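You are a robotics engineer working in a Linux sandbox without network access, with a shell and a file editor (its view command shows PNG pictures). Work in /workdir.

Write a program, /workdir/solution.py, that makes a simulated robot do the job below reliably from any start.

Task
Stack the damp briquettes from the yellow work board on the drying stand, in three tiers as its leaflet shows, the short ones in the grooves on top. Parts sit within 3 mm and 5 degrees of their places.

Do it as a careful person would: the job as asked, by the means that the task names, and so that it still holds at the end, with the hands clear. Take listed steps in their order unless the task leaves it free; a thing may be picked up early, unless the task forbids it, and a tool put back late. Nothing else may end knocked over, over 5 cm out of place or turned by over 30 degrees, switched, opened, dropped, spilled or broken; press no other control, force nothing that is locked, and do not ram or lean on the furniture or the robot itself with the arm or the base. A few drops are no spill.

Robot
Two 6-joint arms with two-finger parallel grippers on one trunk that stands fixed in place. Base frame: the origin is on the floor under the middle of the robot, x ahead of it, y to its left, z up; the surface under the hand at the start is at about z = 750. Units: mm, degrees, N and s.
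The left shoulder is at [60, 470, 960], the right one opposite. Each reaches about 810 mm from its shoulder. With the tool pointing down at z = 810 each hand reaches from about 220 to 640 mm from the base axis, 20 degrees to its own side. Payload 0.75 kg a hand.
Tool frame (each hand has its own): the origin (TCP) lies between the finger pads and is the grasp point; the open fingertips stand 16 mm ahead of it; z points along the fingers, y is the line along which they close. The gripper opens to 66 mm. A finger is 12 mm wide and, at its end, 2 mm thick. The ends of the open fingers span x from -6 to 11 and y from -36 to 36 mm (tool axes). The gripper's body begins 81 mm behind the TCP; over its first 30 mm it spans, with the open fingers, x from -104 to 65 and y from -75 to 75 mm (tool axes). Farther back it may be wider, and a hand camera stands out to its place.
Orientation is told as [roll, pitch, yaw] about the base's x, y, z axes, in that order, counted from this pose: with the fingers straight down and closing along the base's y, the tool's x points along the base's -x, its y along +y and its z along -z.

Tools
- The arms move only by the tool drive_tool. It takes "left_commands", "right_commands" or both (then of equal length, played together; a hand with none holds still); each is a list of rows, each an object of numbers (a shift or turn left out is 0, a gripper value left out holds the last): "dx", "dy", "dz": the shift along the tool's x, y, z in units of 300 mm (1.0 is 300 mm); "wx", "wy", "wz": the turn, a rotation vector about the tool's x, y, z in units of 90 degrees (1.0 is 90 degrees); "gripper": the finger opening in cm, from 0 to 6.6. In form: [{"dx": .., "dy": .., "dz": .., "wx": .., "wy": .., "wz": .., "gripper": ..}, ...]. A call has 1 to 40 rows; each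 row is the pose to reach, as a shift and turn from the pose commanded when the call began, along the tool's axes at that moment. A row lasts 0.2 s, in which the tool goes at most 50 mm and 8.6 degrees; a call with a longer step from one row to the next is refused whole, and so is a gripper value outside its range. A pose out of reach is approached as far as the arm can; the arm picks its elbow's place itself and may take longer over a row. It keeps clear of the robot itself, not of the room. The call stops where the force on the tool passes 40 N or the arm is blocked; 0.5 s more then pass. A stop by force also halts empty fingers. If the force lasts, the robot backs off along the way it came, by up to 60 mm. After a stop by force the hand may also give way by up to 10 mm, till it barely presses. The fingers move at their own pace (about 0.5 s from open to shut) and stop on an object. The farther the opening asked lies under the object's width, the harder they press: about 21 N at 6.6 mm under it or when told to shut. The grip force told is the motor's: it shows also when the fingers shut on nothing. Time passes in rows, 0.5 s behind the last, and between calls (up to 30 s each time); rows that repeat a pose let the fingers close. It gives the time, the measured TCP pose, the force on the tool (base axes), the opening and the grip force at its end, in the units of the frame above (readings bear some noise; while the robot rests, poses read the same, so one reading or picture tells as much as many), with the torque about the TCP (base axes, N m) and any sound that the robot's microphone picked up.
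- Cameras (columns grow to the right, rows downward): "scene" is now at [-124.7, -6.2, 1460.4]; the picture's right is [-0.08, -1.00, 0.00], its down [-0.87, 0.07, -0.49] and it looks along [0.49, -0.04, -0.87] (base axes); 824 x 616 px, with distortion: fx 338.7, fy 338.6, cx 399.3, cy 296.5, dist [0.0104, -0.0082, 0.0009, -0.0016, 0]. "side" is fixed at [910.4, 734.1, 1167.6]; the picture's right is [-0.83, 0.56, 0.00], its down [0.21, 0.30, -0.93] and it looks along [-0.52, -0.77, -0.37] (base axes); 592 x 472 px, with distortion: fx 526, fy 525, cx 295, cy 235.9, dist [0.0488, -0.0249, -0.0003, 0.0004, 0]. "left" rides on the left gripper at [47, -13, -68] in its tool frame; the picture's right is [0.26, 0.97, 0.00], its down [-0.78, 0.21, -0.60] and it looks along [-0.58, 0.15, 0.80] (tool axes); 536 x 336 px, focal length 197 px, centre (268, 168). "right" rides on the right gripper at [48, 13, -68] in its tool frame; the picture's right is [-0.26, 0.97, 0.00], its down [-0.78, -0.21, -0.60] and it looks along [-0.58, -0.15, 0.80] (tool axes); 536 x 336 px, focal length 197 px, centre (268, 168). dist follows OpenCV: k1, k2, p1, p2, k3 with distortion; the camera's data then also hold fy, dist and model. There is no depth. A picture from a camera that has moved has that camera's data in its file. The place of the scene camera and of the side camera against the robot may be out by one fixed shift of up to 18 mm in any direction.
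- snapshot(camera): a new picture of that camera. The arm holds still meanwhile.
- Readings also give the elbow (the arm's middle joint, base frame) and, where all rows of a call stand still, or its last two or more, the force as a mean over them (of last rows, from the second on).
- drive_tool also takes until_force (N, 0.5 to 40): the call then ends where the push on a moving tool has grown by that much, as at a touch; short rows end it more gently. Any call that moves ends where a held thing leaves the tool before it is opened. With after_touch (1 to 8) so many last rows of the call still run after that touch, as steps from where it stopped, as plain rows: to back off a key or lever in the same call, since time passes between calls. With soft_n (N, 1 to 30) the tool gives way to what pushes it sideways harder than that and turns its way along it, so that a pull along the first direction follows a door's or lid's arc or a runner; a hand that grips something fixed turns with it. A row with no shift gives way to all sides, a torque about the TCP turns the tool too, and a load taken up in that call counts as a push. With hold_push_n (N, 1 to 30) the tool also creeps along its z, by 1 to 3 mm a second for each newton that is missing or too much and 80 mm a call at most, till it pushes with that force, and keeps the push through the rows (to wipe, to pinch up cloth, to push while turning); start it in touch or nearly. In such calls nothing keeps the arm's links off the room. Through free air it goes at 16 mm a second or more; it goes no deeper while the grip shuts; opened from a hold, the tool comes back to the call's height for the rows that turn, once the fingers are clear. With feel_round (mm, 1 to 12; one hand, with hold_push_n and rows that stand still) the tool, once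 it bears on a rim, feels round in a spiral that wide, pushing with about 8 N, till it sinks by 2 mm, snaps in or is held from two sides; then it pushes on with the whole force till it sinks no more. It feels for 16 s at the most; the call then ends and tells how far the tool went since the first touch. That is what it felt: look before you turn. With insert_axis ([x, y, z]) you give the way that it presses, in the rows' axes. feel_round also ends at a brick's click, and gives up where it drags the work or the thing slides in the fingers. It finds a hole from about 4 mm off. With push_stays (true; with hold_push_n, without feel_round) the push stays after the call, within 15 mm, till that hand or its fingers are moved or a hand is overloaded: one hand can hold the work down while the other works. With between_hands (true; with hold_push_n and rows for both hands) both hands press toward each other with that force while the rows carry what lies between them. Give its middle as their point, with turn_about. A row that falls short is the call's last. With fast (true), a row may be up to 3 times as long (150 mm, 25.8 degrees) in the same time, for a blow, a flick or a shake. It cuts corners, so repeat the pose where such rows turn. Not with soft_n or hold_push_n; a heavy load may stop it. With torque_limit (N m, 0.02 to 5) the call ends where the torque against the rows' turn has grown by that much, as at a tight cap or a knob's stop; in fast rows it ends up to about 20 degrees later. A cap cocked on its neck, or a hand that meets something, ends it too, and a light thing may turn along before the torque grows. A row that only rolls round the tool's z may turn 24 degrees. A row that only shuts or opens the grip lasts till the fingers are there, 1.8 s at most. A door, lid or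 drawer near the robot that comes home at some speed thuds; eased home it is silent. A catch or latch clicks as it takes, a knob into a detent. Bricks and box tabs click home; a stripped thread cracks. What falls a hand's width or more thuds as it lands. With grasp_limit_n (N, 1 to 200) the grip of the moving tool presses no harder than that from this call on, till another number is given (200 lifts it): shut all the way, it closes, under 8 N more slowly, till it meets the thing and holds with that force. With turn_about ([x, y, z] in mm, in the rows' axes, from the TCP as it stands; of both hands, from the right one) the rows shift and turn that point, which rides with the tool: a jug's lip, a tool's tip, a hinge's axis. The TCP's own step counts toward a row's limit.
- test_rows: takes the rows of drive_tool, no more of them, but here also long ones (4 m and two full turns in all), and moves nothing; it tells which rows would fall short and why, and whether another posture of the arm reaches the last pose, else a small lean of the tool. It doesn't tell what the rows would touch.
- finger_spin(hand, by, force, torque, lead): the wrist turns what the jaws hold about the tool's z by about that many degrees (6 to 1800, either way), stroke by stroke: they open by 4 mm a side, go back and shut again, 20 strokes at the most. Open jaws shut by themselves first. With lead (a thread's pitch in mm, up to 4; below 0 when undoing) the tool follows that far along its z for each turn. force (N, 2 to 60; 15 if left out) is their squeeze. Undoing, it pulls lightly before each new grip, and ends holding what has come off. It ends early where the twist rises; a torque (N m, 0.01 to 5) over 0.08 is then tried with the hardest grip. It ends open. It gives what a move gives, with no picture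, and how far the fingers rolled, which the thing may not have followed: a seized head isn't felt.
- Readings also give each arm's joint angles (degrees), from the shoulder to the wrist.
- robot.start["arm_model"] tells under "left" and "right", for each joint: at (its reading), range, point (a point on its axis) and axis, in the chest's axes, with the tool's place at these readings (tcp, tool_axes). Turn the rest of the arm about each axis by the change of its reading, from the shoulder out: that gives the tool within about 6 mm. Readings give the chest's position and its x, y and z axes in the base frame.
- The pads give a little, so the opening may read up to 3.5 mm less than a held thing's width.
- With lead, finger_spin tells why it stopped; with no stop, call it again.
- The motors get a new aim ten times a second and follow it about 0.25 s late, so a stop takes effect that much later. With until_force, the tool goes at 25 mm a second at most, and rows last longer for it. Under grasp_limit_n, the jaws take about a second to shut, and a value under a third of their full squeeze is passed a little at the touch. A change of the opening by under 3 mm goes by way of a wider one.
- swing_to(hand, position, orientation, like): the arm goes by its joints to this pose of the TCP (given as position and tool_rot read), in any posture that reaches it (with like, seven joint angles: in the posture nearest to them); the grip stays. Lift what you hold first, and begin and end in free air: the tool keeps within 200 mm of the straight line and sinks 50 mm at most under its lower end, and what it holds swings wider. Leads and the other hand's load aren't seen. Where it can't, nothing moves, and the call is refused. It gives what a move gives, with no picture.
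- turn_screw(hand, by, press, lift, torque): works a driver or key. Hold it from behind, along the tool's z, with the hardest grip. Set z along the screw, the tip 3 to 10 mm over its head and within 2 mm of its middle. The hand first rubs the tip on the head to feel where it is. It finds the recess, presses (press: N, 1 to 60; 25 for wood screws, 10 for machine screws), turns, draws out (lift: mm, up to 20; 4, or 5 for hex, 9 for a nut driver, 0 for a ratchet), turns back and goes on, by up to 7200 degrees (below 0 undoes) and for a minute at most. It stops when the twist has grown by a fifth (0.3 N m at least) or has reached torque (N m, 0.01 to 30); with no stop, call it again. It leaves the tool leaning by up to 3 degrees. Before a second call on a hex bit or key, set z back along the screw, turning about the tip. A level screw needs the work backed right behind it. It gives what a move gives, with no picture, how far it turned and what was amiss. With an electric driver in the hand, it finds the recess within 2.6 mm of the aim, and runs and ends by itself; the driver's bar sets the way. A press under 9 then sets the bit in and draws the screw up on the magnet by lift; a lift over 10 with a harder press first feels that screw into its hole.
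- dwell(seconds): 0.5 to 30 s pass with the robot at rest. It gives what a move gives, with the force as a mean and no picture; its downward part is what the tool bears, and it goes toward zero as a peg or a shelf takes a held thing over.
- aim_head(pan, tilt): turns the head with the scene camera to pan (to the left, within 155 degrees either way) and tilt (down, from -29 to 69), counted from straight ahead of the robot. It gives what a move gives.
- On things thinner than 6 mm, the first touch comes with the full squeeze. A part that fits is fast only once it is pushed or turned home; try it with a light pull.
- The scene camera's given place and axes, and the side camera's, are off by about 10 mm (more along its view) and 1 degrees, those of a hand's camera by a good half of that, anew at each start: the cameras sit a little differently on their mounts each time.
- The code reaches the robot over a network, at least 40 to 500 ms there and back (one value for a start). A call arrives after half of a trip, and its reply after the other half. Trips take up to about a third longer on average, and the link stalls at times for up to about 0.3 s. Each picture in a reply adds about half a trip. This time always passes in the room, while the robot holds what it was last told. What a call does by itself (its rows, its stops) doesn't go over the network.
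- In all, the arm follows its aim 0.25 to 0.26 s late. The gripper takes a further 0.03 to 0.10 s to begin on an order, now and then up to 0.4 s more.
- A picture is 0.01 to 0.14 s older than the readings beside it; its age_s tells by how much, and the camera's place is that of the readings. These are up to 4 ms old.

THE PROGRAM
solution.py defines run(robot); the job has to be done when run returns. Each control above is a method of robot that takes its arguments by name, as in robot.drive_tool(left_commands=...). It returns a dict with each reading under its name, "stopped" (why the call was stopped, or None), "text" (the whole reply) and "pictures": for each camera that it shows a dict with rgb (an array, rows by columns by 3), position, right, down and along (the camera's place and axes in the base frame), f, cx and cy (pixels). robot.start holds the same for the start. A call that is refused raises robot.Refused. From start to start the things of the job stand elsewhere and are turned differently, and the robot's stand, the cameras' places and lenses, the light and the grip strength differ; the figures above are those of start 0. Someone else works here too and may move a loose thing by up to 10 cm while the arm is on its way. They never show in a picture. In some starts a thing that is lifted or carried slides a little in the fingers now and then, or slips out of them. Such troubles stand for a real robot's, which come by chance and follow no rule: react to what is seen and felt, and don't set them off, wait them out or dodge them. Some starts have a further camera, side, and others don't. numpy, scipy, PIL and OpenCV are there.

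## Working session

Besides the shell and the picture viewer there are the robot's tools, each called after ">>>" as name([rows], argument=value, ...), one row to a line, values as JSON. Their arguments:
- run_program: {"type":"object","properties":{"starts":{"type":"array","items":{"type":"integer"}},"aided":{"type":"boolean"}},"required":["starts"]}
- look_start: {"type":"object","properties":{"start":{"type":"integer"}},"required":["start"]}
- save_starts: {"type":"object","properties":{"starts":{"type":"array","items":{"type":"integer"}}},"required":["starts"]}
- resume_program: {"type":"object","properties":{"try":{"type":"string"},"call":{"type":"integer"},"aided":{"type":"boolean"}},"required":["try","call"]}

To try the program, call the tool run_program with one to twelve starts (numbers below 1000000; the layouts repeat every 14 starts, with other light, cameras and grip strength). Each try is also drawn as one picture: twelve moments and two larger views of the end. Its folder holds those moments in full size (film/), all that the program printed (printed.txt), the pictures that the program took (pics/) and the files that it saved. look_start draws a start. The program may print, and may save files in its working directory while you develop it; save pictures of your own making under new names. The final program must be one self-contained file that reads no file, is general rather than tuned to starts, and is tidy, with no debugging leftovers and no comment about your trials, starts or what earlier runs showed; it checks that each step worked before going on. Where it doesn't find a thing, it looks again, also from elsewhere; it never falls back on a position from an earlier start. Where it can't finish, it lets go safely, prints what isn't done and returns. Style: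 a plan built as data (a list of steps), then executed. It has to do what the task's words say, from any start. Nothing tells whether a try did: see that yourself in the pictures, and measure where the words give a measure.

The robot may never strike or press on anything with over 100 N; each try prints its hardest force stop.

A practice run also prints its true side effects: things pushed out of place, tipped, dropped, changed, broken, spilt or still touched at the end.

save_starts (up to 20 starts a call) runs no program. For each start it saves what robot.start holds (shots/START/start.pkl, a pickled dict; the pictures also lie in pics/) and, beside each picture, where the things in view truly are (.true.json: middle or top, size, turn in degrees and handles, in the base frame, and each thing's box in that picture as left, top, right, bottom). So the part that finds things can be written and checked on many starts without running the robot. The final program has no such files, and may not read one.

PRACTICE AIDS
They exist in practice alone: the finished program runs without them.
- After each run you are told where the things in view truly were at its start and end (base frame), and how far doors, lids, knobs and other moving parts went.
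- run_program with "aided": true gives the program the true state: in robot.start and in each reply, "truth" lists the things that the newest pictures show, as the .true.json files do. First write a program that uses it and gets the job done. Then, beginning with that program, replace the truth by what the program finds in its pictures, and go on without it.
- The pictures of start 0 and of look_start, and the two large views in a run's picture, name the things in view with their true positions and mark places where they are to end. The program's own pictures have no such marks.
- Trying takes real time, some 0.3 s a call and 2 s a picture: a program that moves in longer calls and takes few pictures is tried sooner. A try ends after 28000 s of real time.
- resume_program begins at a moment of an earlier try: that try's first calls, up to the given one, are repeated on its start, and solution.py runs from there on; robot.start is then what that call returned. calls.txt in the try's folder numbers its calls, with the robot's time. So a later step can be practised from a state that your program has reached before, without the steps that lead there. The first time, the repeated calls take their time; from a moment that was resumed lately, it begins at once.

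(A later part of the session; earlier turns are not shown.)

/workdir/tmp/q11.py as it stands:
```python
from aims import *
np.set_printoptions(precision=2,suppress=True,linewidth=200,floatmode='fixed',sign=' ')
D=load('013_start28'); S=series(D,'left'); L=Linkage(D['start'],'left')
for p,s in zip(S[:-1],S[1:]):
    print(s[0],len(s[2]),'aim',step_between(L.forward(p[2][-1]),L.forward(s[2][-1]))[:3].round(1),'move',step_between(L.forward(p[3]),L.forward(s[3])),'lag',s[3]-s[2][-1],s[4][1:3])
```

```bash
cd /workdir/tmp && sed -i 's/012_start28/013_start28/' q11.py && OMP_NUM_THREADS=1 python3 q11.py | cut -c1-130
```

```text
4 3 aim [  0.00  -0.20 -20.00] move [ -0.70   0.60 -19.40  -0.00  -0.00  -0.00] lag [-0.07  0.19  0.21 -0.02  0.09 -0.24] [ 16.60 
5 3 aim [ 0.00 -0.00 -0.60] move [ 0.30 -0.10 -0.60 -0.10 -0.00  0.00] lag [-0.02  0.18  0.21 -0.09  0.01 -0.18] [ 16.60  87.40]
6 3 aim [ 0.00 -0.00 -0.60] move [ 0.00  0.20 -0.70  0.00  0.00 -0.00] lag [-0.00  0.16  0.27 -0.09 -0.02 -0.16] [ 16.70  87.40]
7 3 aim [ 0.00 -0.00 -0.60] move [-0.00 -0.30 -0.70  0.00  0.00  0.00] lag [-0.03  0.21  0.21 -0.09 -0.02 -0.18] [ 16.70  87.50]
8 3 aim [ 0.00 -0.00 -0.60] move [-0.10  0.20 -0.40  0.10  0.00 -0.00] lag [-0.05  0.21  0.17 -0.02  0.10 -0.22] [ 16.70  87.60]
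9 3 aim [ 0.00 -0.00 -0.60] move [-0.10  0.30 -1.00 -0.10 -0.00  0.00] lag [-0.00  0.12  0.38 -0.09 -0.10 -0.16] [ 16.80  87.70]
10 3 aim [ 0.00 -0.00 -0.60] move [ 0.00  0.10 -0.20  0.10  0.00 -0.00] lag [-0.02  0.14  0.28 -0.02  0.06 -0.20] [ 16.80  87.80]
11 3 aim [ 0.00 -0.00 -0.60] move [ 0.20 -0.50 -1.10  0.00  0.00 -0.10] lag [-0.04  0.26  0.20 -0.02  0.02 -0.12] [ 16.90  87.80]
12 3 aim [ 0.00 -0.00 -0.60] move [ 0.00 -0.00 -0.30 -0.00 -0.00  0.00] lag [-0.04  0.24  0.16 -0.02  0.08 -0.12] [ 16.90  87.80]
13 3 aim [ 0.00 -0.00 -0.60] move [-0.00  0.00 -0.20  0.00  0.00  0.00] lag [-0.04  0.22  0.11 -0.02  0.15 -0.12] [ 16.90  87.80]
14 3 aim [ 0.00 -0.00 -0.60] move [ 0.20  0.00 -0.80 -0.10  0.00  0.00] lag [ 0.01  0.21  0.18 -0.09  0.02 -0.05] [ 16.90  88.00]
15 3 aim [ 0.00 -0.00 -0.60] move [-0.20  0.20 -0.40  0.10  0.10 -0.00] lag [ 0.01  0.23  0.09 -0.10  0.21 -0.04] [ 17.00  88.00]
16 3 aim [ 0.00 -0.00 -0.60] move [-0.10 -0.10 -0.40 -0.00 -0.00 -0.00] lag [-0.01  0.23  0.07 -0.10  0.25 -0.06] [ 17.00  88.10]
17 3 aim [  0.00  -0.20 -20.00] move [ -0.60   0.90 -20.20  -0.10  -0.10   0.10] lag [ 0.00 -0.05  0.54 -0.09 -0.08 -0.14] [ 17.80
18 3 aim [ 0.00 -0.00 -0.60] move [ 0.00  0.00 -0.80  0.00  0.00  0.00] lag [ 0.00 -0.04  0.56 -0.09 -0.11 -0.14] [ 17.90  90.90]
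19 3 aim [ 0.00 -0.00 -0.60] move [ 0.10 -0.00 -0.90 -0.00 -0.00  0.00] lag [ 0.02 -0.01  0.57 -0.09 -0.16 -0.13] [ 18.00  90.90]
20 3 aim [ 0.00 -0.00 -0.60] move [-0.10  0.20 -0.90  0.10  0.10 -0.10] lag [ 0.03  0.06  0.53 -0.11 -0.04 -0.01] [ 18.10  91.00]
21 3 aim [ 0.00 -0.00 -0.60] move [ 0.10 -0.00 -1.30  0.10  0.10 -0.00] lag [ 0.05  0.20  0.45 -0.12  0.03  0.01] [ 18.30  91.00]
22 3 aim [ 0.00 -0.00 -0.60] move [ 0.00 -0.00 -0.10 -0.00 -0.00  0.10] lag [ 0.05  0.17  0.40 -0.12  0.11 -0.09] [ 18.30  91.00]
23 3 aim [ 0.00 -0.00 -0.60] move [ 0.30 -0.40 -0.70 -0.10 -0.10  0.00] lag [ 0.04  0.18  0.41 -0.11 -0.04 -0.10] [ 18.30  91.00]
24 3 aim [ 0.00 -0.00 -0.60] move [-0.00  0.00 -0.20  0.00  0.00  0.00] lag [ 0.04  0.15  0.37 -0.11  0.02 -0.10] [ 18.30  91.00]
25 3 aim [ 0.00 -0.00 -0.60] move [-0.20  0.10 -1.40 -0.00 -0.00 -0.00] lag [ 0.03  0.17  0.51 -0.11 -0.13 -0.12] [ 18.40  91.30]
26 3 aim [ 0.00 -0.00 -0.60] move [-0.10  0.10 -0.20  0.00  0.00  0.00] lag [ 0.02  0.12  0.50 -0.11 -0.08 -0.12] [ 18.40  91.40]
27 3 aim [ 0.00 -0.00 -0.60] move [ 0.30  0.30 -1.10  0.10  0.10 -0.00] lag [ 0.09  0.23  0.43 -0.12  0.02 -0.05] [ 18.50  91.40]
28 3 aim [ 0.00 -0.00 -0.60] move [ 0.40 -0.50 -0.30 -0.20 -0.10  0.00] lag [ 0.11  0.19  0.43 -0.17 -0.16 -0.01] [ 18.50  91.40]
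29 3 aim [ 0.00 -0.00 -0.60] move [-0.50  0.00 -0.60  0.10  0.00 -0.00] lag [ 0.03  0.18  0.44 -0.11 -0.08 -0.11] [ 18.50  91.50]
30 3 aim [ -0.00 -20.00   0.20] move [ -0.20 -18.10  -2.90   0.30   0.20  -0.20] lag [ 0.15  0.29  0.88 -0.10 -0.27  0.20] [ 21.50
31 3 aim [-0.00 -0.60  0.00] move [-0.00 -0.90  0.60  0.10  0.10 -0.00] lag [ 0.13  0.38  0.61 -0.12  0.05  0.19] [ 21.70  87.10]
32 3 aim [-0.00 -0.60  0.00] move [ 0.10 -0.50 -0.30 -0.00 -0.10  0.00] lag [ 0.11  0.36  0.71 -0.04 -0.09  0.15] [ 21.70  87.00]
33 3 aim [-0.00 -0.60  0.00] move [-0.30 -0.40  0.30 -0.10  0.00  0.00] lag [ 0.13  0.23  0.86 -0.10 -0.18  0.18] [ 21.70  86.90]
34 3 aim [-0.00 -0.60  0.00] move [-0.20  0.30 -0.10  0.10  0.10 -0.00] lag [ 0.18  0.17  0.97 -0.12 -0.10  0.25] [ 21.80  86.90]
35 3 aim [-0.00 -0.60  0.00] move [-0.00 -1.80 -0.50 -0.10 -0.10  0.00] lag [ 0.08  0.28  0.89 -0.10 -0.27  0.14] [ 21.90  86.70]
36 3 aim [-0.00 -0.60  0.00] move [-0.40 -0.30  0.20  0.00  0.10  0.10] lag [ 0.10  0.22  0.95 -0.19 -0.21  0.08] [ 22.00  86.70]
37 3 aim [-0.00 -0.60  0.00] move [ 0.70 -0.90  0.20  0.10  0.10 -0.00] lag [ 0.16  0.42  0.59 -0.21  0.09  0.15] [ 22.20  86.20]
38 3 aim [-0.00 -0.60  0.00] move [ 0.10 -1.00  0.20 -0.10 -0.20  0.00] lag [ 0.09  0.35  0.67 -0.10 -0.11  0.05] [ 22.30  86.10]
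39 3 aim [-0.00 -0.60  0.00] move [ 0.10 -1.40  0.50 -0.20 -0.10  0.00] lag [ 0.06  0.30  0.63 -0.15 -0.26  0.03] [ 22.30  85.90]
40 3 aim [-0.00 -0.60  0.00] move [-0.70  0.60  0.60  0.30  0.20 -0.00] lag [ 0.07  0.24  0.61 -0.13  0.19  0.03] [ 22.30  85.80]
41 3 aim [-0.00 -0.60  0.00] move [ 0.40 -0.60 -1.30  0.00 -0.10  0.00] lag [ 0.08  0.33  0.74 -0.04 -0.09  0.01] [ 22.50  85.70]
42 3 aim [-0.00 -0.60  0.00] move [ 0.50 -1.00  0.50 -0.20 -0.00  0.10] lag [ 0.15  0.31  0.67 -0.17 -0.16  0.03] [ 22.60  85.50]
43 3 aim [ -0.00 -20.00   0.20] move [ -0.70 -19.40  -1.00   0.20   0.10  -0.30] lag [ 0.10  0.32  0.86 -0.15 -0.14  0.27] [ 25.70
44 3 aim [-0.00 -0.60  0.00] move [ 0.40 -0.50  0.40  0.00  0.00 -0.00] lag [ 0.15  0.33  0.77 -0.15 -0.06  0.32] [ 25.80  80.50]
45 3 aim [-0.00 -0.60  0.00] move [ 0.20 -0.10 -0.20 -0.00 -0.00  0.00] lag [ 0.20  0.28  0.88 -0.15 -0.13  0.37] [ 25.80  80.40]
46 3 aim [-0.00 -0.60  0.00] move [ 0.50 -1.10  0.10  0.00  0.00  0.00] lag [ 0.22  0.41  0.66 -0.15 -0.02  0.39] [ 26.10  80.10]
47 3 aim [-0.00 -0.60  0.00] move [-0.30 -0.50  0.10 -0.00 -0.00  0.00] lag [ 0.20  0.35  0.73 -0.15 -0.04  0.36] [ 26.10  80.00]
48 3 aim [-0.00 -0.60  0.00] move [ 0.10 -0.20  0.60  0.00  0.00 -0.00] lag [ 0.23  0.26  0.75 -0.15  0.02  0.40] [ 26.20  79.80]
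49 3 aim [-0.00 -0.60  0.00] move [ 0.10 -0.20  0.10 -0.00 -0.00 -0.00] lag [ 0.27  0.21  0.83 -0.16  0.00  0.44] [ 26.20  79.70]
50 3 aim [-0.00 -0.60  0.00] move [-0.30 -0.30 -0.50  0.00  0.00 -0.00] lag [ 0.26  0.15  1.02 -0.16 -0.13  0.43] [ 26.30  79.70]
51 3 aim [-0.00 -0.60  0.00] move [-0.10 -1.60  0.10 -0.00 -0.00 -0.10] lag [ 0.18  0.29  0.76 -0.16 -0.02  0.45] [ 26.40  79.40]
52 3 aim [-0.00 -0.60  0.00] move [ 0.10 -0.10 -0.00  0.00  0.00  0.00] lag [ 0.23  0.22  0.88 -0.16 -0.06  0.49] [ 26.40  79.30]
53 3 aim [-0.00 -0.60  0.00] move [-0.20 -0.40  0.30  0.00  0.00  0.10] lag [ 0.22  0.15  0.94 -0.16 -0.05  0.39] [ 26.50  79.20]
54 3 aim [-0.00 -0.60  0.00] move [ 0.70 -1.50 -0.90 -0.00 -0.00  0.00] lag [ 0.23  0.42  0.67 -0.16 -0.06  0.39] [ 26.80  78.80]
55 3 aim [-0.00 -0.60  0.00] move [-0.20 -0.40  0.10  0.00  0.00  0.00] lag [ 0.22  0.36  0.75 -0.16 -0.08  0.39] [ 26.90  78.70]
56 3 aim [-20.00   0.00  -0.00] move [-21.10  -1.90  -7.90   1.00   0.60  -0.12] lag [-0.03  1.81 -0.01 -0.16  0.40  0.25] [ 26.20
57 3 aim [-0.60  0.00 -0.00] move [-0.30  0.70 -2.30 -0.00 -0.00 -0.00] lag [ 0.05  1.87  0.36 -0.16 -0.03  0.33] [ 26.10  82.00]
58 3 aim [-0.60  0.00 -0.00] move [-0.40  0.30 -0.90 -0.00 -0.10  0.10] lag [ 0.05  1.86  0.55 -0.08 -0.27  0.21] [ 26.10  82.20]
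59 3 aim [-0.60  0.00 -0.00] move [-0.80  0.40  0.10  0.20  0.20 -0.00] lag [ 0.08  1.95  0.38 -0.14  0.08  0.27] [ 26.00  82.30]
60 3 aim [-0.60  0.00 -0.00] move [-0.20  0.00  0.60 -0.20 -0.10  0.00] lag [ 0.14  1.81  0.50 -0.17 -0.11  0.33] [ 26.00  82.30]
61 3 aim [-0.60  0.00 -0.00] move [-0.20  0.40  0.30 -0.00 -0.00 -0.00] lag [ 0.20  1.77  0.51 -0.17 -0.08  0.39] [ 25.90  82.40]
62 3 aim [-0.60  0.00 -0.00] move [-0.30 -0.90  1.20 -0.00 -0.10  0.00] lag [ 0.14  1.83  0.16 -0.09  0.15  0.30] [ 25.80  82.30]
63 3 aim [-0.60  0.00 -0.00] move [-0.90  0.30  0.10  0.00  0.00 -0.00] lag [ 0.13  1.75  0.28 -0.09  0.11  0.29] [ 25.70  82.40]
64 3 aim [-0.60  0.00 -0.00] move [-0.40  0.20 -0.40  0.10  0.10 -0.00] lag [ 0.18  1.85  0.19 -0.12  0.23  0.35] [ 25.70  82.50]
65 3 aim [-0.60  0.00 -0.00] move [-0.70 -1.10  0.50 -0.20 -0.10  0.00] lag [ 0.11  1.84  0.11 -0.15  0.11  0.29] [ 25.70  82.50]
66 3 aim [-0.60  0.00 -0.00] move [-0.40  0.90 -1.10  0.20  0.10 -0.00] lag [ 0.18  1.93  0.18 -0.13  0.16  0.35] [ 25.60  82.70]
67 3 aim [-0.60  0.00 -0.00] move [-0.80  0.30  0.40 -0.00 -0.00 -0.00] lag [ 0.18  1.84  0.26 -0.13  0.18  0.35] [ 25.60  82.70]
68 3 aim [-0.60  0.00 -0.00] move [ 0.10 -0.30  0.20  0.00  0.00  0.00] lag [ 0.23  1.95  0.05 -0.13  0.29  0.41] [ 25.60  82.80]
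69 3 aim [-20.00   0.00  -0.00] move [-18.90  -0.80   1.60   0.10  -0.00  -0.20] lag [ 0.30  2.14 -0.53 -0.16  0.75  0.69] [ 23.80
70 3 aim [-0.60  0.00 -0.00] move [-0.50  0.10 -0.40 -0.00 -0.00  0.20] lag [ 0.32  2.16 -0.47 -0.17  0.67  0.51] [ 23.80  85.40]
71 3 aim [-0.60  0.00 -0.00] move [-0.30  0.10  0.50 -0.00 -0.10 -0.00] lag [ 0.33  2.10 -0.49 -0.08  0.69  0.49] [ 23.70  85.40]
72 3 aim [-0.60  0.00 -0.00] move [-1.70  0.10 -0.30  0.00  0.10 -0.00] lag [ 0.25  2.04 -0.32 -0.18  0.64  0.45] [ 23.60  85.70]
73 3 aim [-0.60  0.00 -0.00] move [-0.80 -0.10 -0.10 -0.00 -0.10 -0.10] lag [ 0.19  2.01 -0.25 -0.09  0.55  0.45] [ 23.50  85.80]
74 3 aim [-0.60  0.00 -0.00] move [-1.20  0.00  0.10  0.00  0.10  0.10] lag [ 0.16  1.98 -0.22 -0.18  0.60  0.36] [ 23.40  86.00]
75 3 aim [-0.60  0.00 -0.00] move [-0.10  0.10  0.10 -0.00 -0.10 -0.10] lag [ 0.18  1.98 -0.23 -0.09  0.56  0.45] [ 23.40  86.00]
76 3 aim [-0.60  0.00 -0.00] move [-0.10  0.10  0.10 -0.00 -0.00 -0.00] lag [ 0.24  2.00 -0.29 -0.09  0.60  0.51] [ 23.30  86.10]
77 3 aim [-0.60  0.00 -0.00] move [-1.00 -0.10 -0.50  0.00  0.10  0.10] lag [ 0.24  2.04 -0.25 -0.19  0.57  0.43] [ 23.30  86.20]
78 3 aim [-0.60  0.00 -0.00] move [-0.10  0.10  0.10 -0.00 -0.10 -0.10] lag [ 0.26  2.03 -0.26 -0.10  0.53  0.53] [ 23.30  86.20]
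79 3 aim [-0.60  0.00 -0.00] move [-0.90 -0.30  0.20  0.00  0.00 -0.00] lag [ 0.21  2.04 -0.31 -0.10  0.58  0.48] [ 23.20  86.30]
80 3 aim [-0.60  0.00 -0.00] move [-0.60  0.30 -1.10 -0.00 -0.00  0.10] lag [ 0.23  2.06 -0.12 -0.11  0.36  0.40] [ 23.20  86.50]
81 3 aim [-0.60  0.00 -0.00] move [-0.70  0.10  0.00  0.00  0.00 -0.00] lag [ 0.22  2.04 -0.08 -0.11  0.35  0.40] [ 23.10  86.70]
```

```bash
cd /workdir && wc -l src/* && cat build.py && cat tmp/ed.py
```

```text
  180 src/a_geom.py
   50 src/b_shapes.py
   82 src/c2_search.py
  265 src/c_view.py
  232 src/d_arm.py
  211 src/e_world.py
  243 src/f_plan.py
  377 src/g_job.py
 1640 total
import sys,glob
src='\n\n'.join(open(f).read().strip('\n')+'\n' for f in ['src/%s.py'%m for m in ('a_geom','b_shapes','c_view','c2_search','d_arm','e_world','f_plan','g_job')])
if 'final' not in sys.argv:
    src+=open('tmp/devtail.py').read()
    for a in sys.argv[1:]: src+='\n'+open(a).read()
open('solution.py','w').write(src); compile(src,'solution.py','exec'); print(src.count('\n'),'lines')
def sub(path,*pairs):
    path='/workdir/'+path; s=open(path).read()
    for a,b in zip(pairs[::2],pairs[1::2]):
        assert a in s,(path,a)
        s=s.replace(a,b)
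    open(path,'w').write(s)
def between(path,a,b,new):
    path='/workdir/'+path; s=open(path).read(); i=s.index(a); j=s.index(b,i) if b else len(s)
    open(path,'w').write(s[:i]+new+s[j:])
```

```bash
cd /workdir && cat src/a_geom.py src/b_shapes.py src/c_view.py
```

```text
import contextlib
import itertools
from collections import namedtuple

import cv2
import numpy as np
from scipy.spatial.transform import Rotation


class Trouble(Exception):
    """Something did not work out."""


# ---------------------------------------------------------------- poses (4 x 4, or arrays of them; mm and degrees)

X, Y, Z = np.eye(3)
DOWN = np.diag([-1.0, 1.0, -1.0])     # the tool's axes with the fingers straight down


def pose(position=(0, 0, 0), axes=np.eye(3)):
    position = np.asarray(position, float)
    T = np.zeros(np.broadcast_shapes(position.shape[:-1], axes.shape[:-2]) + (4, 4))
    T[..., :3, :3], T[..., :3, 3], T[..., 3, 3] = axes, position, 1
    return T


def turn(axis, degrees):
    vector = np.asarray(axis, float) * np.asarray(degrees, float)[..., None]
    return Rotation.from_rotvec(vector.reshape(-1, 3), degrees=True).as_matrix().reshape(*vector.shape, 3)


def turned(axis, degrees):
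    return pose(axes=turn(axis, degrees))


def turn_of(axes):
    """The rotation vector of a rotation matrix, in degrees."""
    return Rotation.from_matrix(axes.reshape(-1, 3, 3)).as_rotvec(degrees=True).reshape(axes.shape[:-1])


def inverse(T):
    return np.linalg.inv(T)


def apply(T, points):
    shift = T[:3, 3] if T.ndim == 2 else T[..., None, :3, 3]
    return np.asarray(points, float) @ np.swapaxes(T[..., :3, :3], -1, -2) + shift


def shifted(T, by):
    return pose(T[..., :3, 3] + by, T[..., :3, :3])


def step_pose(step):
    """The pose of a step: a shift in mm and a rotation vector in degrees."""
    return pose(step[..., :3], turn(step[..., 3:], 1))


def step_of(T):
    return np.concatenate([T[..., :3, 3], turn_of(T[..., :3, :3])], -1)


def step_between(A, B):
    """The step from pose A to pose B, along the world's axes."""
    return step_of(pose(B[..., :3, 3] - A[..., :3, 3], B[..., :3, :3] @ np.swapaxes(A[..., :3, :3], -1, -2)))


def unit(v):
    return v / (np.linalg.norm(v, axis=-1, keepdims=True) + 1e-12)


def size(v):
    return float(np.linalg.norm(v))


def heading(T):
    """The direction of a pose's x axis seen from above, in degrees."""
    return float(np.degrees(np.arctan2(T[1, 0], T[0, 0])))


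def levelled(T):
    """The pose rolled about its x axis till its y axis is level."""
    across = unit(np.cross(Z, T[:3, 0]))
    return pose(T[:3, 3], np.c_[T[:3, 0], across, np.cross(T[:3, 0], across)])


# ---------------------------------------------------------------- shapes

NOTHING, WOOD, PEG, BLUE, COAL, YELLOW, ORANGE, FINGER, WHITE = range(9)


class Solid:
    """A convex piece, lofted through rings of corners, with points along its edges."""

    def __init__(self, rings, material, smooth=False, spacing=2.5):
        rings = np.asarray(rings, float)
        levels, n = rings.shape[:2]
        self.material, self.corners = material, rings.reshape(-1, 3)
        middle = self.corners.mean(0)

        def plane(face):
            centre = face.mean(0)
            normal = unit(np.cross(face - centre, np.roll(face, -1, 0) - centre).sum(0))
            normal *= np.sign(normal @ (centre - middle))
            return np.r_[normal, normal @ centre]

        caps = [plane(rings[0]), plane(rings[-1])]
        sides = [[plane(np.array([rings[k, i - 1], rings[k, i], rings[k + 1, i], rings[k + 1, i - 1]]))
                  for i in range(n)] for k in range(levels - 1)]
        self.planes = np.array(caps + sum(sides, []))
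        bands = [[caps[0]] * n] + sides + [[caps[1]] * n]
        edges = [(rings[k, i - 1], rings[k, i], bands[k][i], bands[k + 1][i])
                 for k in range(levels) for i in range(n)]
        edges += [(rings[k, i], rings[k + 1, i], sides[k][i], sides[k][(i + 1) % n])
                  for k in range(levels - 1) for i in range(n)]
        rows = []
        for a, b, left, right in edges:
            count = max(1, int(size(b - a) / spacing + 0.37))
            rows += [np.r_[a + (b - a) * (j + 0.5) / count, unit(b - a), left[:3], right[:3], smooth]
                     for j in range(count)]
        self.edges = np.array(rows)

    def hit(self, origin, rays):
        """How far along each ray the piece begins (inf for a miss), and on which face."""
        toward = rays @ self.planes[:, :3].T
        reach = (self.planes[:, 3] - self.planes[:, :3] @ origin) / np.where(toward == 0, 1e-12, toward)
        entries = np.where(toward < 0, reach, -np.inf)
        face, enter = entries.argmax(1), entries.max(1)
        leave = np.where(toward >= 0, reach, np.inf).min(1)
        return np.where((enter < leave) & (enter > 0), enter, np.inf), face

    def distance(self, points):
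        """A lower bound of each point's distance from the piece, below zero inside it."""
        return (points @ self.planes[:, :3].T - self.planes[:, 3]).max(1)


def box(low, high, material, spacing=2.5):
    (a, b, c), (d, e, f) = low, high
    return Solid([[(a, b, z), (d, b, z), (d, e, z), (a, e, z)] for z in (c, f)], material, spacing=spacing)


def lathe(profile, material, place, n):
    """A round piece about the z axis of place, from (height, radius) pairs."""
    angles = (np.arange(n) + 0.5) * 2 * np.pi / n
    rings = [apply(place, np.c_[r * np.cos(angles), r * np.sin(angles), np.full(n, z)]) for z, r in profile]
    return Solid(rings, material, smooth=True)


class Shape:
    def __init__(self, name, solids):
        self.name, self.solids = name, solids
        self.edges = np.vstack([s.edges for s in solids])
        self.corners = np.vstack([s.corners for s in solids])
        self.hull = box(self.corners.min(0) - 0.1, self.corners.max(0) + 0.1, NOTHING, spacing=1e4)
        self.probes = self.edges[::1 + len(self.edges) // 150, :3]


class Body:
    """A shape at a pose. Slack is how far a fit may move it: mm along its own axes, degrees about its pivot."""

    def __init__(self, shape, T, place=None):
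        self.shape, self.pose, self.slack, self.pivot = shape, T, None, pose()
        self.support, self.seen = 0.0, 0
        self.place = place     # for a stacked part, its place on the stand
        self.twins = []        # other poses in which it would look much the same from afar

    @property
    def at(self):
        return self.pose[:3, 3]


def gaps(points, bodies, radii=0.0, enough=40.0):
    """How far each ball is from the nearest of these bodies, up to enough."""
    nearest, radii = np.full(len(points), enough), np.broadcast_to(radii, len(points))
    for body in bodies:
        local = (points - body.at) @ body.pose[:3, :3]
        near = np.flatnonzero(body.shape.hull.distance(local) - radii < nearest)
        for solid in body.shape.solids if len(near) else ():
            nearest[near] = np.minimum(nearest[near], solid.distance(local[near]) - radii[near])
    return nearest


# ---------------------------------------------------------------- the things of the job (mm)
# A part's x axis runs along its length. A briquette's origin is its middle, a rail's is level with its feet.

TABLE_TOP, BOARD_TOP = 750.0, 759.0     # these two heights define the program's world frame
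BOARD_HALF = np.array([174.5, 329.5])
RADIUS, NOTCH_PITCH, RAIL_GAP, FIRST_TIER, TIER, PEG_AT = 17.5, 54.0, 56.0, 28.0, 56.0, 121.0


def rail_solids(y, foot, under, top):
    """Two legs with pegs, and between them a beam with teeth."""
    solids = [box((-108, y - 7, under), (108, y + 7, top), WOOD)]
    teeth = [((x - 18.8, 0), (x + 18.8, 0), (x, 13.8)) for x in (-NOTCH_PITCH, 0, NOTCH_PITCH)]
    for end in (-1, 1):
        x = end * PEG_AT
        solids += [box((x - 13, y - 13, foot), (x + 13, y + 13, top), WOOD),
                   lathe([(0, 5.3), (11.6, 5.3), (14.9, 3.1)], PEG, pose((x, y, top)), 12)]
        teeth.append(((end * 89, 0), (end * 104.4, 0), (end * 104.4, 10.9)))
    return solids + [Solid([[(x, y + face, top + z) for x, z in tooth] for face in (-7, 7)], WOOD) for tooth in teeth]


def briquette(name, half):
    profile = [(-half, 15), (5.1 - half, 18.2), (half - 5.1, 18.2), (half, 15)]
    return Shape(name, [lathe(profile, COAL, turned(Y, 90), 20)])


def finger(side):
    """A finger in the tool's axes, with its pad at y = 0. Only its first piece is exact."""
    def ring(z, back, front, inner, outer):
        return [(front, side * inner, z), (back, side * inner, z), (back, side * outer, z), (front, side * outer, z)]

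    tip, waist = ring(16, -1.1, 8.7, -0.1, 1.4), ring(-14, -12.2, 14.8, 3, 14.3)
    knee, root = ring(-38, -23, 22, 6, 30), ring(-81, -42, 22, 11, 62)
    return Shape("finger", [Solid([tip, waist], FINGER, spacing=1), Solid([waist, knee], FINGER, spacing=1e3),
                            Solid([knee, root], FINGER, spacing=1e3)])


LONG, SHORT = briquette("long briquette", 41.4), briquette("short briquette", 25.8)
RAIL = Shape("rail", rail_solids(0, 0, 45, TIER))
STAND = Shape("stand", [box((-139, -57, 0), (139, 57, 17), BLUE)]
              + rail_solids(-RAIL_GAP / 2, 17, 17, FIRST_TIER) + rail_solids(RAIL_GAP / 2, 17, 17, FIRST_TIER))
BOARD = Shape("board", [box((*-BOARD_HALF, TABLE_TOP - BOARD_TOP), (*BOARD_HALF, 0), YELLOW, spacing=5)])
TABLE = Shape("table", [box((0, -900, -300), (1000, 900, 0), ORANGE, spacing=1e4)])
LEAFLET = Shape("leaflet", [box((0, -214, 0), (191, 214, 4), NOTHING, spacing=1e4),
                            Solid([[(0, y, 0), (25, y, 0), (158, y, 268), (151, y, 268)] for y in (-214, 214)],
                                  NOTHING, spacing=1e4)])
BIN = Shape("bin", [box((-220, -160, 0), (240, 160, 100), NOTHING, spacing=1e4)])
PLATFORM = Shape("robot's platform", [box((-400, -700, 700), (170, 700, 850), NOTHING, spacing=1e4)])
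FINGERS = {side: finger(side) for side in (-1, 1)}
# ---------------------------------------------------------------- pictures, and fitting shapes to them

TINT = np.array([(0, 0), (0.05, 0.13), (0.19, 0.12), (-0.11, -0.20), (-0.02, -0.01),    # each material's
                 (0.07, 0.28), (0.40, 0.11), (0.02, 0.0)])                              # (r - g, g - b) / brightness


def tint_of(rgb):
    total = rgb.sum(-1, keepdims=True) + 25
    return (rgb[..., :2] - rgb[..., 1:]) / total


class View:
    """A picture without distortion, and the pose of its camera (x right, y down, z ahead)."""

    def __init__(self, picture):
        rgb = np.asarray(picture["rgb"], np.float32)
        self.f = np.array([picture["f"], picture.get("fy", picture["f"])], float)
        self.centre = np.array([picture["cx"], picture["cy"]], float) - 0.5
        if picture.get("dist") is not None:
            K = np.array([[self.f[0], 0, self.centre[0]], [0, self.f[1], self.centre[1]], [0, 0, 1]])
            rgb = cv2.undistort(rgb, K, np.asarray(picture["dist"], float))
        self.rgb = cv2.GaussianBlur(rgb, (0, 0), 0.7)
        self.limits, self.white = np.array(rgb.shape[1::-1]) - 1, np.percentile(self.rgb.max(-1), 90)
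        axes = Rotation.from_matrix(np.array([picture[k] for k in ("right", "down", "along")]).T)
        self.pose = pose(picture["position"], axes.as_matrix())

    def project(self, points):
        local = apply(inverse(self.pose), points)
        return local[..., :2] / np.maximum(local[..., 2:], 1.0) * self.f + self.centre

    def rays(self, pixels):
        flat = (np.asarray(pixels, float) - self.centre) / self.f
        return unit(np.c_[flat, np.ones(len(flat))]) @ self.pose[:3, :3].T

    def shows(self, pixels, border=0):
        return ((pixels >= border) & (pixels <= self.limits - border)).all(-1)

    def sample(self, image, pixels):
        pixels = pixels.astype(np.float32)
        return cv2.remap(image, pixels[..., 0], pixels[..., 1], cv2.INTER_LINEAR, borderMode=cv2.BORDER_REPLICATE)

    def onto(self, pixels, height):
        """The points at that height which show at these pixels."""
        rays = self.rays(pixels)
        return self.pose[:3, 3] + rays * (height - self.pose[2, 3]) / rays[:, 2:]

    def likeness(self, material):
        """For each pixel, from -1 to 1: does it show this material? WHITE and COAL differ in brightness."""
        tint, light = tint_of(self.rgb), self.rgb.max(-1) / self.white
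        rivals = {BLUE, YELLOW, ORANGE} if material == COAL else {BLUE, YELLOW, ORANGE, WOOD, COAL}
        own = COAL if material == WHITE else material
        gaps = [np.linalg.norm(tint - TINT[m], axis=-1) for m in [own] + list(rivals - {own})]
        like = np.clip((np.min(gaps[1:], axis=0) - gaps[0]) / 0.04 + (material == COAL) * 0.8, -1, 1)
        if own == COAL:
            like = np.minimum(like, np.clip((light - 0.5) * (12 if material == WHITE else -12), -1, 1))
        return like.astype(np.float32)

    def outline(self, shape, place, border=4):
        """The patch of pixels that a shape would cover, and the column and row where the patch begins."""
        pieces = [np.clip(self.project(apply(place, s.corners)), -600, 1400) for s in shape.solids]
        low = np.floor(np.vstack(pieces).min(0)).astype(int) - border
        patch = np.zeros(np.ceil(np.vstack(pieces).max(0) - low).astype(int)[::-1] + border + 1, np.uint8)
        for corners in pieces:
            cv2.fillConvexPoly(patch, cv2.convexHull(np.round((corners - low) * 8).astype(np.int32)), 1, shift=3)
        return cv2.erode(patch, np.ones((2, 2), np.uint8)), low

    def cast(self, bodies, pixels):
        """What the bodies would show at these pixels: distance, material, face normal, body number."""
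        rays, n = self.rays(pixels), len(pixels)
        distance, material = np.full(n, np.inf), np.zeros(n, int)
        normal, owner = np.zeros((n, 3)), np.full(n, -1)
        for number, body in enumerate(bodies):
            axes = body.pose[:3, :3]
            origin, local = (self.pose[:3, 3] - body.at) @ axes, rays @ axes
            hull = body.shape.hull
            near = np.arange(n)
            if hull.distance(origin[None])[0] > 0:
                near = np.flatnonzero(hull.hit(origin, local)[0] < distance)
            for solid in body.shape.solids if len(near) else ():
                reach, face = solid.hit(origin, local[near])
                first = reach < distance[near]
                i = near[first]
                distance[i], material[i], owner[i] = reach[first], solid.material, number
                normal[i] = solid.planes[face[first], :3] @ axes.T
        return distance, material, normal, owner


Edges = namedtuple("Edges", "body row point pixel across sides")


def visible_edges(view, bodies, wanted, pitch=4):
    """Points on those edges of the wanted bodies that should show in the picture."""
    eye, found = view.pose[:3, 3], []
    for number, body in enumerate(bodies):
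        if body not in wanted:
            continue
        edges = body.shape.edges
        sight = apply(inverse(body.pose), eye) - edges[:, :3]
        left, right = (sight * edges[:, 6:9]).sum(1) > 0, (sight * edges[:, 9:12]).sum(1) > 0
        rows = np.flatnonzero(np.where(edges[:, 12] > 0, left != right, left | right))
        points = apply(body.pose, edges[rows, :3])
        pixels = view.project(points)
        along = view.project(points + 0.5 * edges[rows, 3:6] @ body.pose[:3, :3].T) - pixels
        across = unit(along)[:, ::-1] * (1, -1)
        good = view.shows(pixels, 3) & ((points - eye) @ view.pose[:3, 2] > 15)
        slant = np.round(np.arctan2(along[:, 1], along[:, 0]) % np.pi / 0.8)
        cells = np.round(pixels / pitch) @ (8.0, 8000.0) + slant
        keep = np.flatnonzero(good)[np.unique(cells[good], return_index=True)[1]]
        found.append((np.full(len(keep), number), rows[keep], points[keep], pixels[keep], across[keep]))
    number, rows, points, pixels, across = (np.concatenate(column) for column in zip(*found))
    probes = pixels[:, None] + across[:, None] * np.array([-2.5, -0.6, 0.6, 2.5])[:, None]
    distance, material, normal, owner = (a.reshape(len(pixels), 4, *a.shape[1:])
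                                         for a in view.cast(bodies, probes.reshape(-1, 2)))
    own_distance = np.linalg.norm(points - eye, axis=1)[:, None]
    hidden = (distance < own_distance - 8 - own_distance / 50)[:, 1:3]
    own = ((owner == number[:, None])[:, 1:3] & ~hidden).any(1) & ~hidden.any(1)
    plain = (material[:, 0] == material[:, 1]) & (material[:, 2] == material[:, 3])
    sides = material[:, 1:3]
    faint = (sides == WOOD).all(1) & ((normal[:, 1] * normal[:, 2]).sum(1) < 0.9)
    faint |= (sides == COAL).all(1) & (owner[:, 1] != owner[:, 2])
    lit = view.sample(view.rgb, probes).max((1, 2)) > view.white / 12
    of_finger = np.array([b.shape.solids[0].material == FINGER for b in bodies])[number]
    usable = np.where(of_finger, (sides == FINGER).any(1), ~np.isin(sides, (NOTHING, FINGER)).any(1))
    keep = own & plain & usable & lit & ((sides[:, 0] != sides[:, 1]) | faint)
    return Edges(number[keep], rows[keep], points[keep], pixels[keep], across[keep], sides[keep])


def edge_evidence(view, edges, span):
    """Across each edge point: how much each pixel looks like that edge, and where the edge then lies."""
    offsets = np.arange(-span - 3, span + 4)
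    pixels = edges.pixel[:, None] + edges.across[:, None] * offsets[:, None]
    rgb = view.sample(view.rgb, pixels)
    tint = tint_of(rgb)

    def rise(a):
        return (a[:, 4:-2] + a[:, 5:-1] - a[:, 2:-4] - a[:, 1:-5]) / 2

    before, after = edges.sides.T
    expected = TINT[after] - TINT[before]
    strength = (rise(tint) * expected[:, None]).sum(-1) / ((expected ** 2).sum(1)[:, None] + 1e-9)
    middle = (tint[:, 5:-1] + tint[:, 1:-5] - (TINT[after] + TINT[before])[:, None]) / 2
    strength *= np.exp(-(middle ** 2).sum(-1) / (2 * 0.11 ** 2))
    any_change = np.minimum(np.hypot(rise(np.log(rgb.sum(-1) + 30)) * 1.5, np.linalg.norm(rise(tint), axis=-1) * 3), 0.35)
    strength = np.maximum(strength, any_change * ((before == after) | (before == WOOD) | (after == WOOD))[:, None])
    light = rgb.max(-1) / view.white + 0.01
    coloured = np.linalg.norm(tint - TINT[COAL], axis=-1) / (0.075 + 0.008 / light)
    for material, unlike in ((COAL, np.maximum(coloured, light / 0.55)), (FINGER, (light / 0.42) ** 2)):
        outward = (before == material) * 1.0 - (after == material)
        change = rise(np.log(unlike.clip(0.6, 1.8))) * outward[:, None]
        strength[outward != 0] = np.maximum(change, strength * (material == COAL))[outward != 0]
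    strength = np.tanh(np.maximum(strength, 0) * 1.5) * view.shows(pixels, 1)[:, 3:-3]

    contrast = rgb[:, 6:] - rgb[:, :-6]
    slopes = np.stack([((rgb[:, k + 1:rgb.shape[1] - 5 + k] - rgb[:, k:rgb.shape[1] - 6 + k]) * contrast).sum(-1)
                       for k in range(6)], -1)
    slopes = np.maximum(slopes, 0) ** 2 + 1e-6
    exact = offsets[3:-3] + slopes @ (np.arange(6) - 2.5) / slopes.sum(-1)
    return strength, exact


def pixel_rates(view, edges, frame):
    """How far each edge point moves across itself for each mm and degree of a step in that frame."""
    local = apply(inverse(view.pose), edges.point)
    lateral = edges.across * view.f / local[:, 2:]
    pull = np.c_[lateral, -(lateral * local[:, :2]).sum(1) / local[:, 2]] @ view.pose[:3, :3].T @ frame[:3, :3]
    return np.c_[pull, np.radians(np.cross(apply(inverse(frame), edges.point), pull))]


def best_guess(strength, rates, span, tries=1500):
    """The step (in standard deviations), of many drawn at random, that lays the most edge points on edges."""
    rng, lines = np.random.default_rng(0), np.arange(len(rates))[:, None]
    mean = np.zeros(6)
    for shrink, blur in ((1.0, max(3.0, span / 7)), (0.4, max(2.0, span / 14)), (0.15, 1.2)):
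        wide = cv2.GaussianBlur(strength.astype(np.float32), (0, 1), blur)
        steps = mean + shrink * rng.standard_normal((tries, 6))
        steps[0] = mean
        index = np.round(rates @ steps.T).astype(int) + span
        score = (wide[lines, np.clip(index, 0, 2 * span)] * (np.abs(index - span) <= span)).mean(0)
        mean = steps[np.argmax(score * np.exp(-0.01 * (steps ** 2).sum(1)))]
    return mean


def align(view, bodies, doubt, pivot):
    """The rough step of the camera, in the frame pivot, that lays the bodies' coloured areas on their colours."""
    pixels = np.mgrid[0:view.limits[0]:9, 0:view.limits[1]:9].reshape(2, -1).T
    distance, material, _, _ = view.cast(bodies, pixels)
    areas = [(view.likeness(m) * (view.likeness(COAL) < 0),
              view.pose[:3, 3] + view.rays(pixels[material == m]) * distance[material == m, None])
             for m in (BLUE, WOOD, YELLOW, ORANGE) if (material == m).any()]
    rng, root = np.random.default_rng(0), np.linalg.cholesky(doubt)
    mean, spread = np.zeros(6), np.eye(6)
    for blur in (6, 5, 4, 3, 2, 2):
        draws = rng.multivariate_normal(mean, spread, 600)
        back = pivot @ inverse(step_pose(draws @ root.T)) @ inverse(pivot)
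        score = -4 * (draws ** 2).sum(1)
        for image, points in areas:
            seen = view.project(apply(back, points))
            score += (view.sample(cv2.GaussianBlur(image, (0, 0), blur), seen) * view.shows(seen)).sum(1)
        best = draws[np.argsort(-score)[:40]]
        mean, spread = best.mean(0), 1.5 * np.cov(best.T)
    return root @ mean


def fit(view, bodies, wanted, doubt=None, pivot=None, riders=(), spans=(14, 6, 4)):
    """Move the camera and the wanted bodies that have slack till their edges match the picture.

    The camera steps in the frame pivot, as far as the covariance doubt allows, and the riders go with it.
    Each wanted body is told the share of its edge points that found an edge.
    Returns the camera's step and its covariance."""
    movers = [b for b in wanted if b.slack is not None]
    roots = [np.zeros((6, 6)) if doubt is None else np.linalg.cholesky(doubt + 1e-8 * np.eye(6))]
    roots += [np.diag(b.slack) for b in movers]
    total, normal = np.zeros(6 * len(roots)), np.eye(6 * len(roots))
    pivot = view.pose if pivot is None else pivot
    for body in wanted:
        body.support, body.seen = 0.0, 0
    for span in spans:
        edges = visible_edges(view, bodies, wanted)
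        if len(edges.body) < 6:
            break
        strength, exact = edge_evidence(view, edges, span)
        rides = np.isin(edges.body, [bodies.index(b) for b in riders])
        rates = [-pixel_rates(view, edges, pivot) * ~rides[:, None]]
        rates += [pixel_rates(view, edges, b.pose @ b.pivot) * (edges.body == bodies.index(b))[:, None] for b in movers]
        rates, step = np.hstack([r @ root for r, root in zip(rates, roots)]), np.zeros(len(total))
        for block in range(0, len(total), 6) if span > 8 else ():
            part = slice(block, block + 6)
            rows = np.flatnonzero(np.abs(rates[:, part]).sum(1) > 0.3)
            if len(rows) > 5:
                moved = np.round(rates[rows] @ step).astype(int)[:, None] + np.arange(2 * span + 1)
                seen = np.take_along_axis(strength[rows], np.clip(moved, 0, 2 * span), 1)
                step[part] = best_guess(seen, rates[rows, part], span)
        offsets, lines = np.arange(-span, span + 1), np.arange(len(rates))
        for width in (3.5, 2.5, 2.0, 1.5) if span > 4 else (2.0, 1.5, 1.2):
            predicted = rates @ step
            pick = (strength ** 2 * np.exp(-(offsets - predicted[:, None]) ** 2 / (8 * width ** 2))).argmax(1)
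            wish, trust = exact[lines, pick], strength[lines, pick]
            weight = trust ** 2 / (1 + ((wish - predicted) / width) ** 2) ** 2 / 4
            normal = rates.T @ (rates * weight[:, None]) + np.eye(len(total))
            step = np.linalg.solve(normal, rates.T @ (weight * wish) - total)
        total += step
        carried = pivot @ step_pose(roots[0] @ step[:6]) @ inverse(pivot)
        view.pose, pivot = carried @ view.pose, carried @ pivot
        for body in riders:
            body.pose = carried @ body.pose
        for k, body in enumerate(movers, 1):
            body.pose = body.pose @ body.pivot @ step_pose(roots[k] @ step[6 * k:6 * k + 6]) @ inverse(body.pivot)
        matched = (trust > 0.3) & (np.abs(wish - rates @ step) < 2)
        for body in wanted:
            votes = (edges.body == bodies.index(body)) * np.where(edges.sides[:, 0] == edges.sides[:, 1], 0.4, 1)
            body.seen = float(votes.sum())
            body.support = float(votes @ matched / body.seen) if body.seen else 0.0
    return roots[0] @ total[:6], roots[0] @ inverse(normal)[:6, :6] @ roots[0].T


def choose(view, bodies, part, rivals, spans=(10, 5, 4), lead=0.0):
    """Let a fitted part take the shape and pose of a rival, if the picture bears that out better by this lead."""
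    def score(body):
        return (2 * body.support - 1) * body.seen

    for rival in rivals:
        fit(view, [b for b in bodies if b is not part] + [rival], [rival], spans=spans)
    best = max(rivals, key=score)
    if score(best) > score(part) + lead:
        part.shape, part.pose, part.support, part.seen = best.shape, best.pose, best.support, best.seen
```

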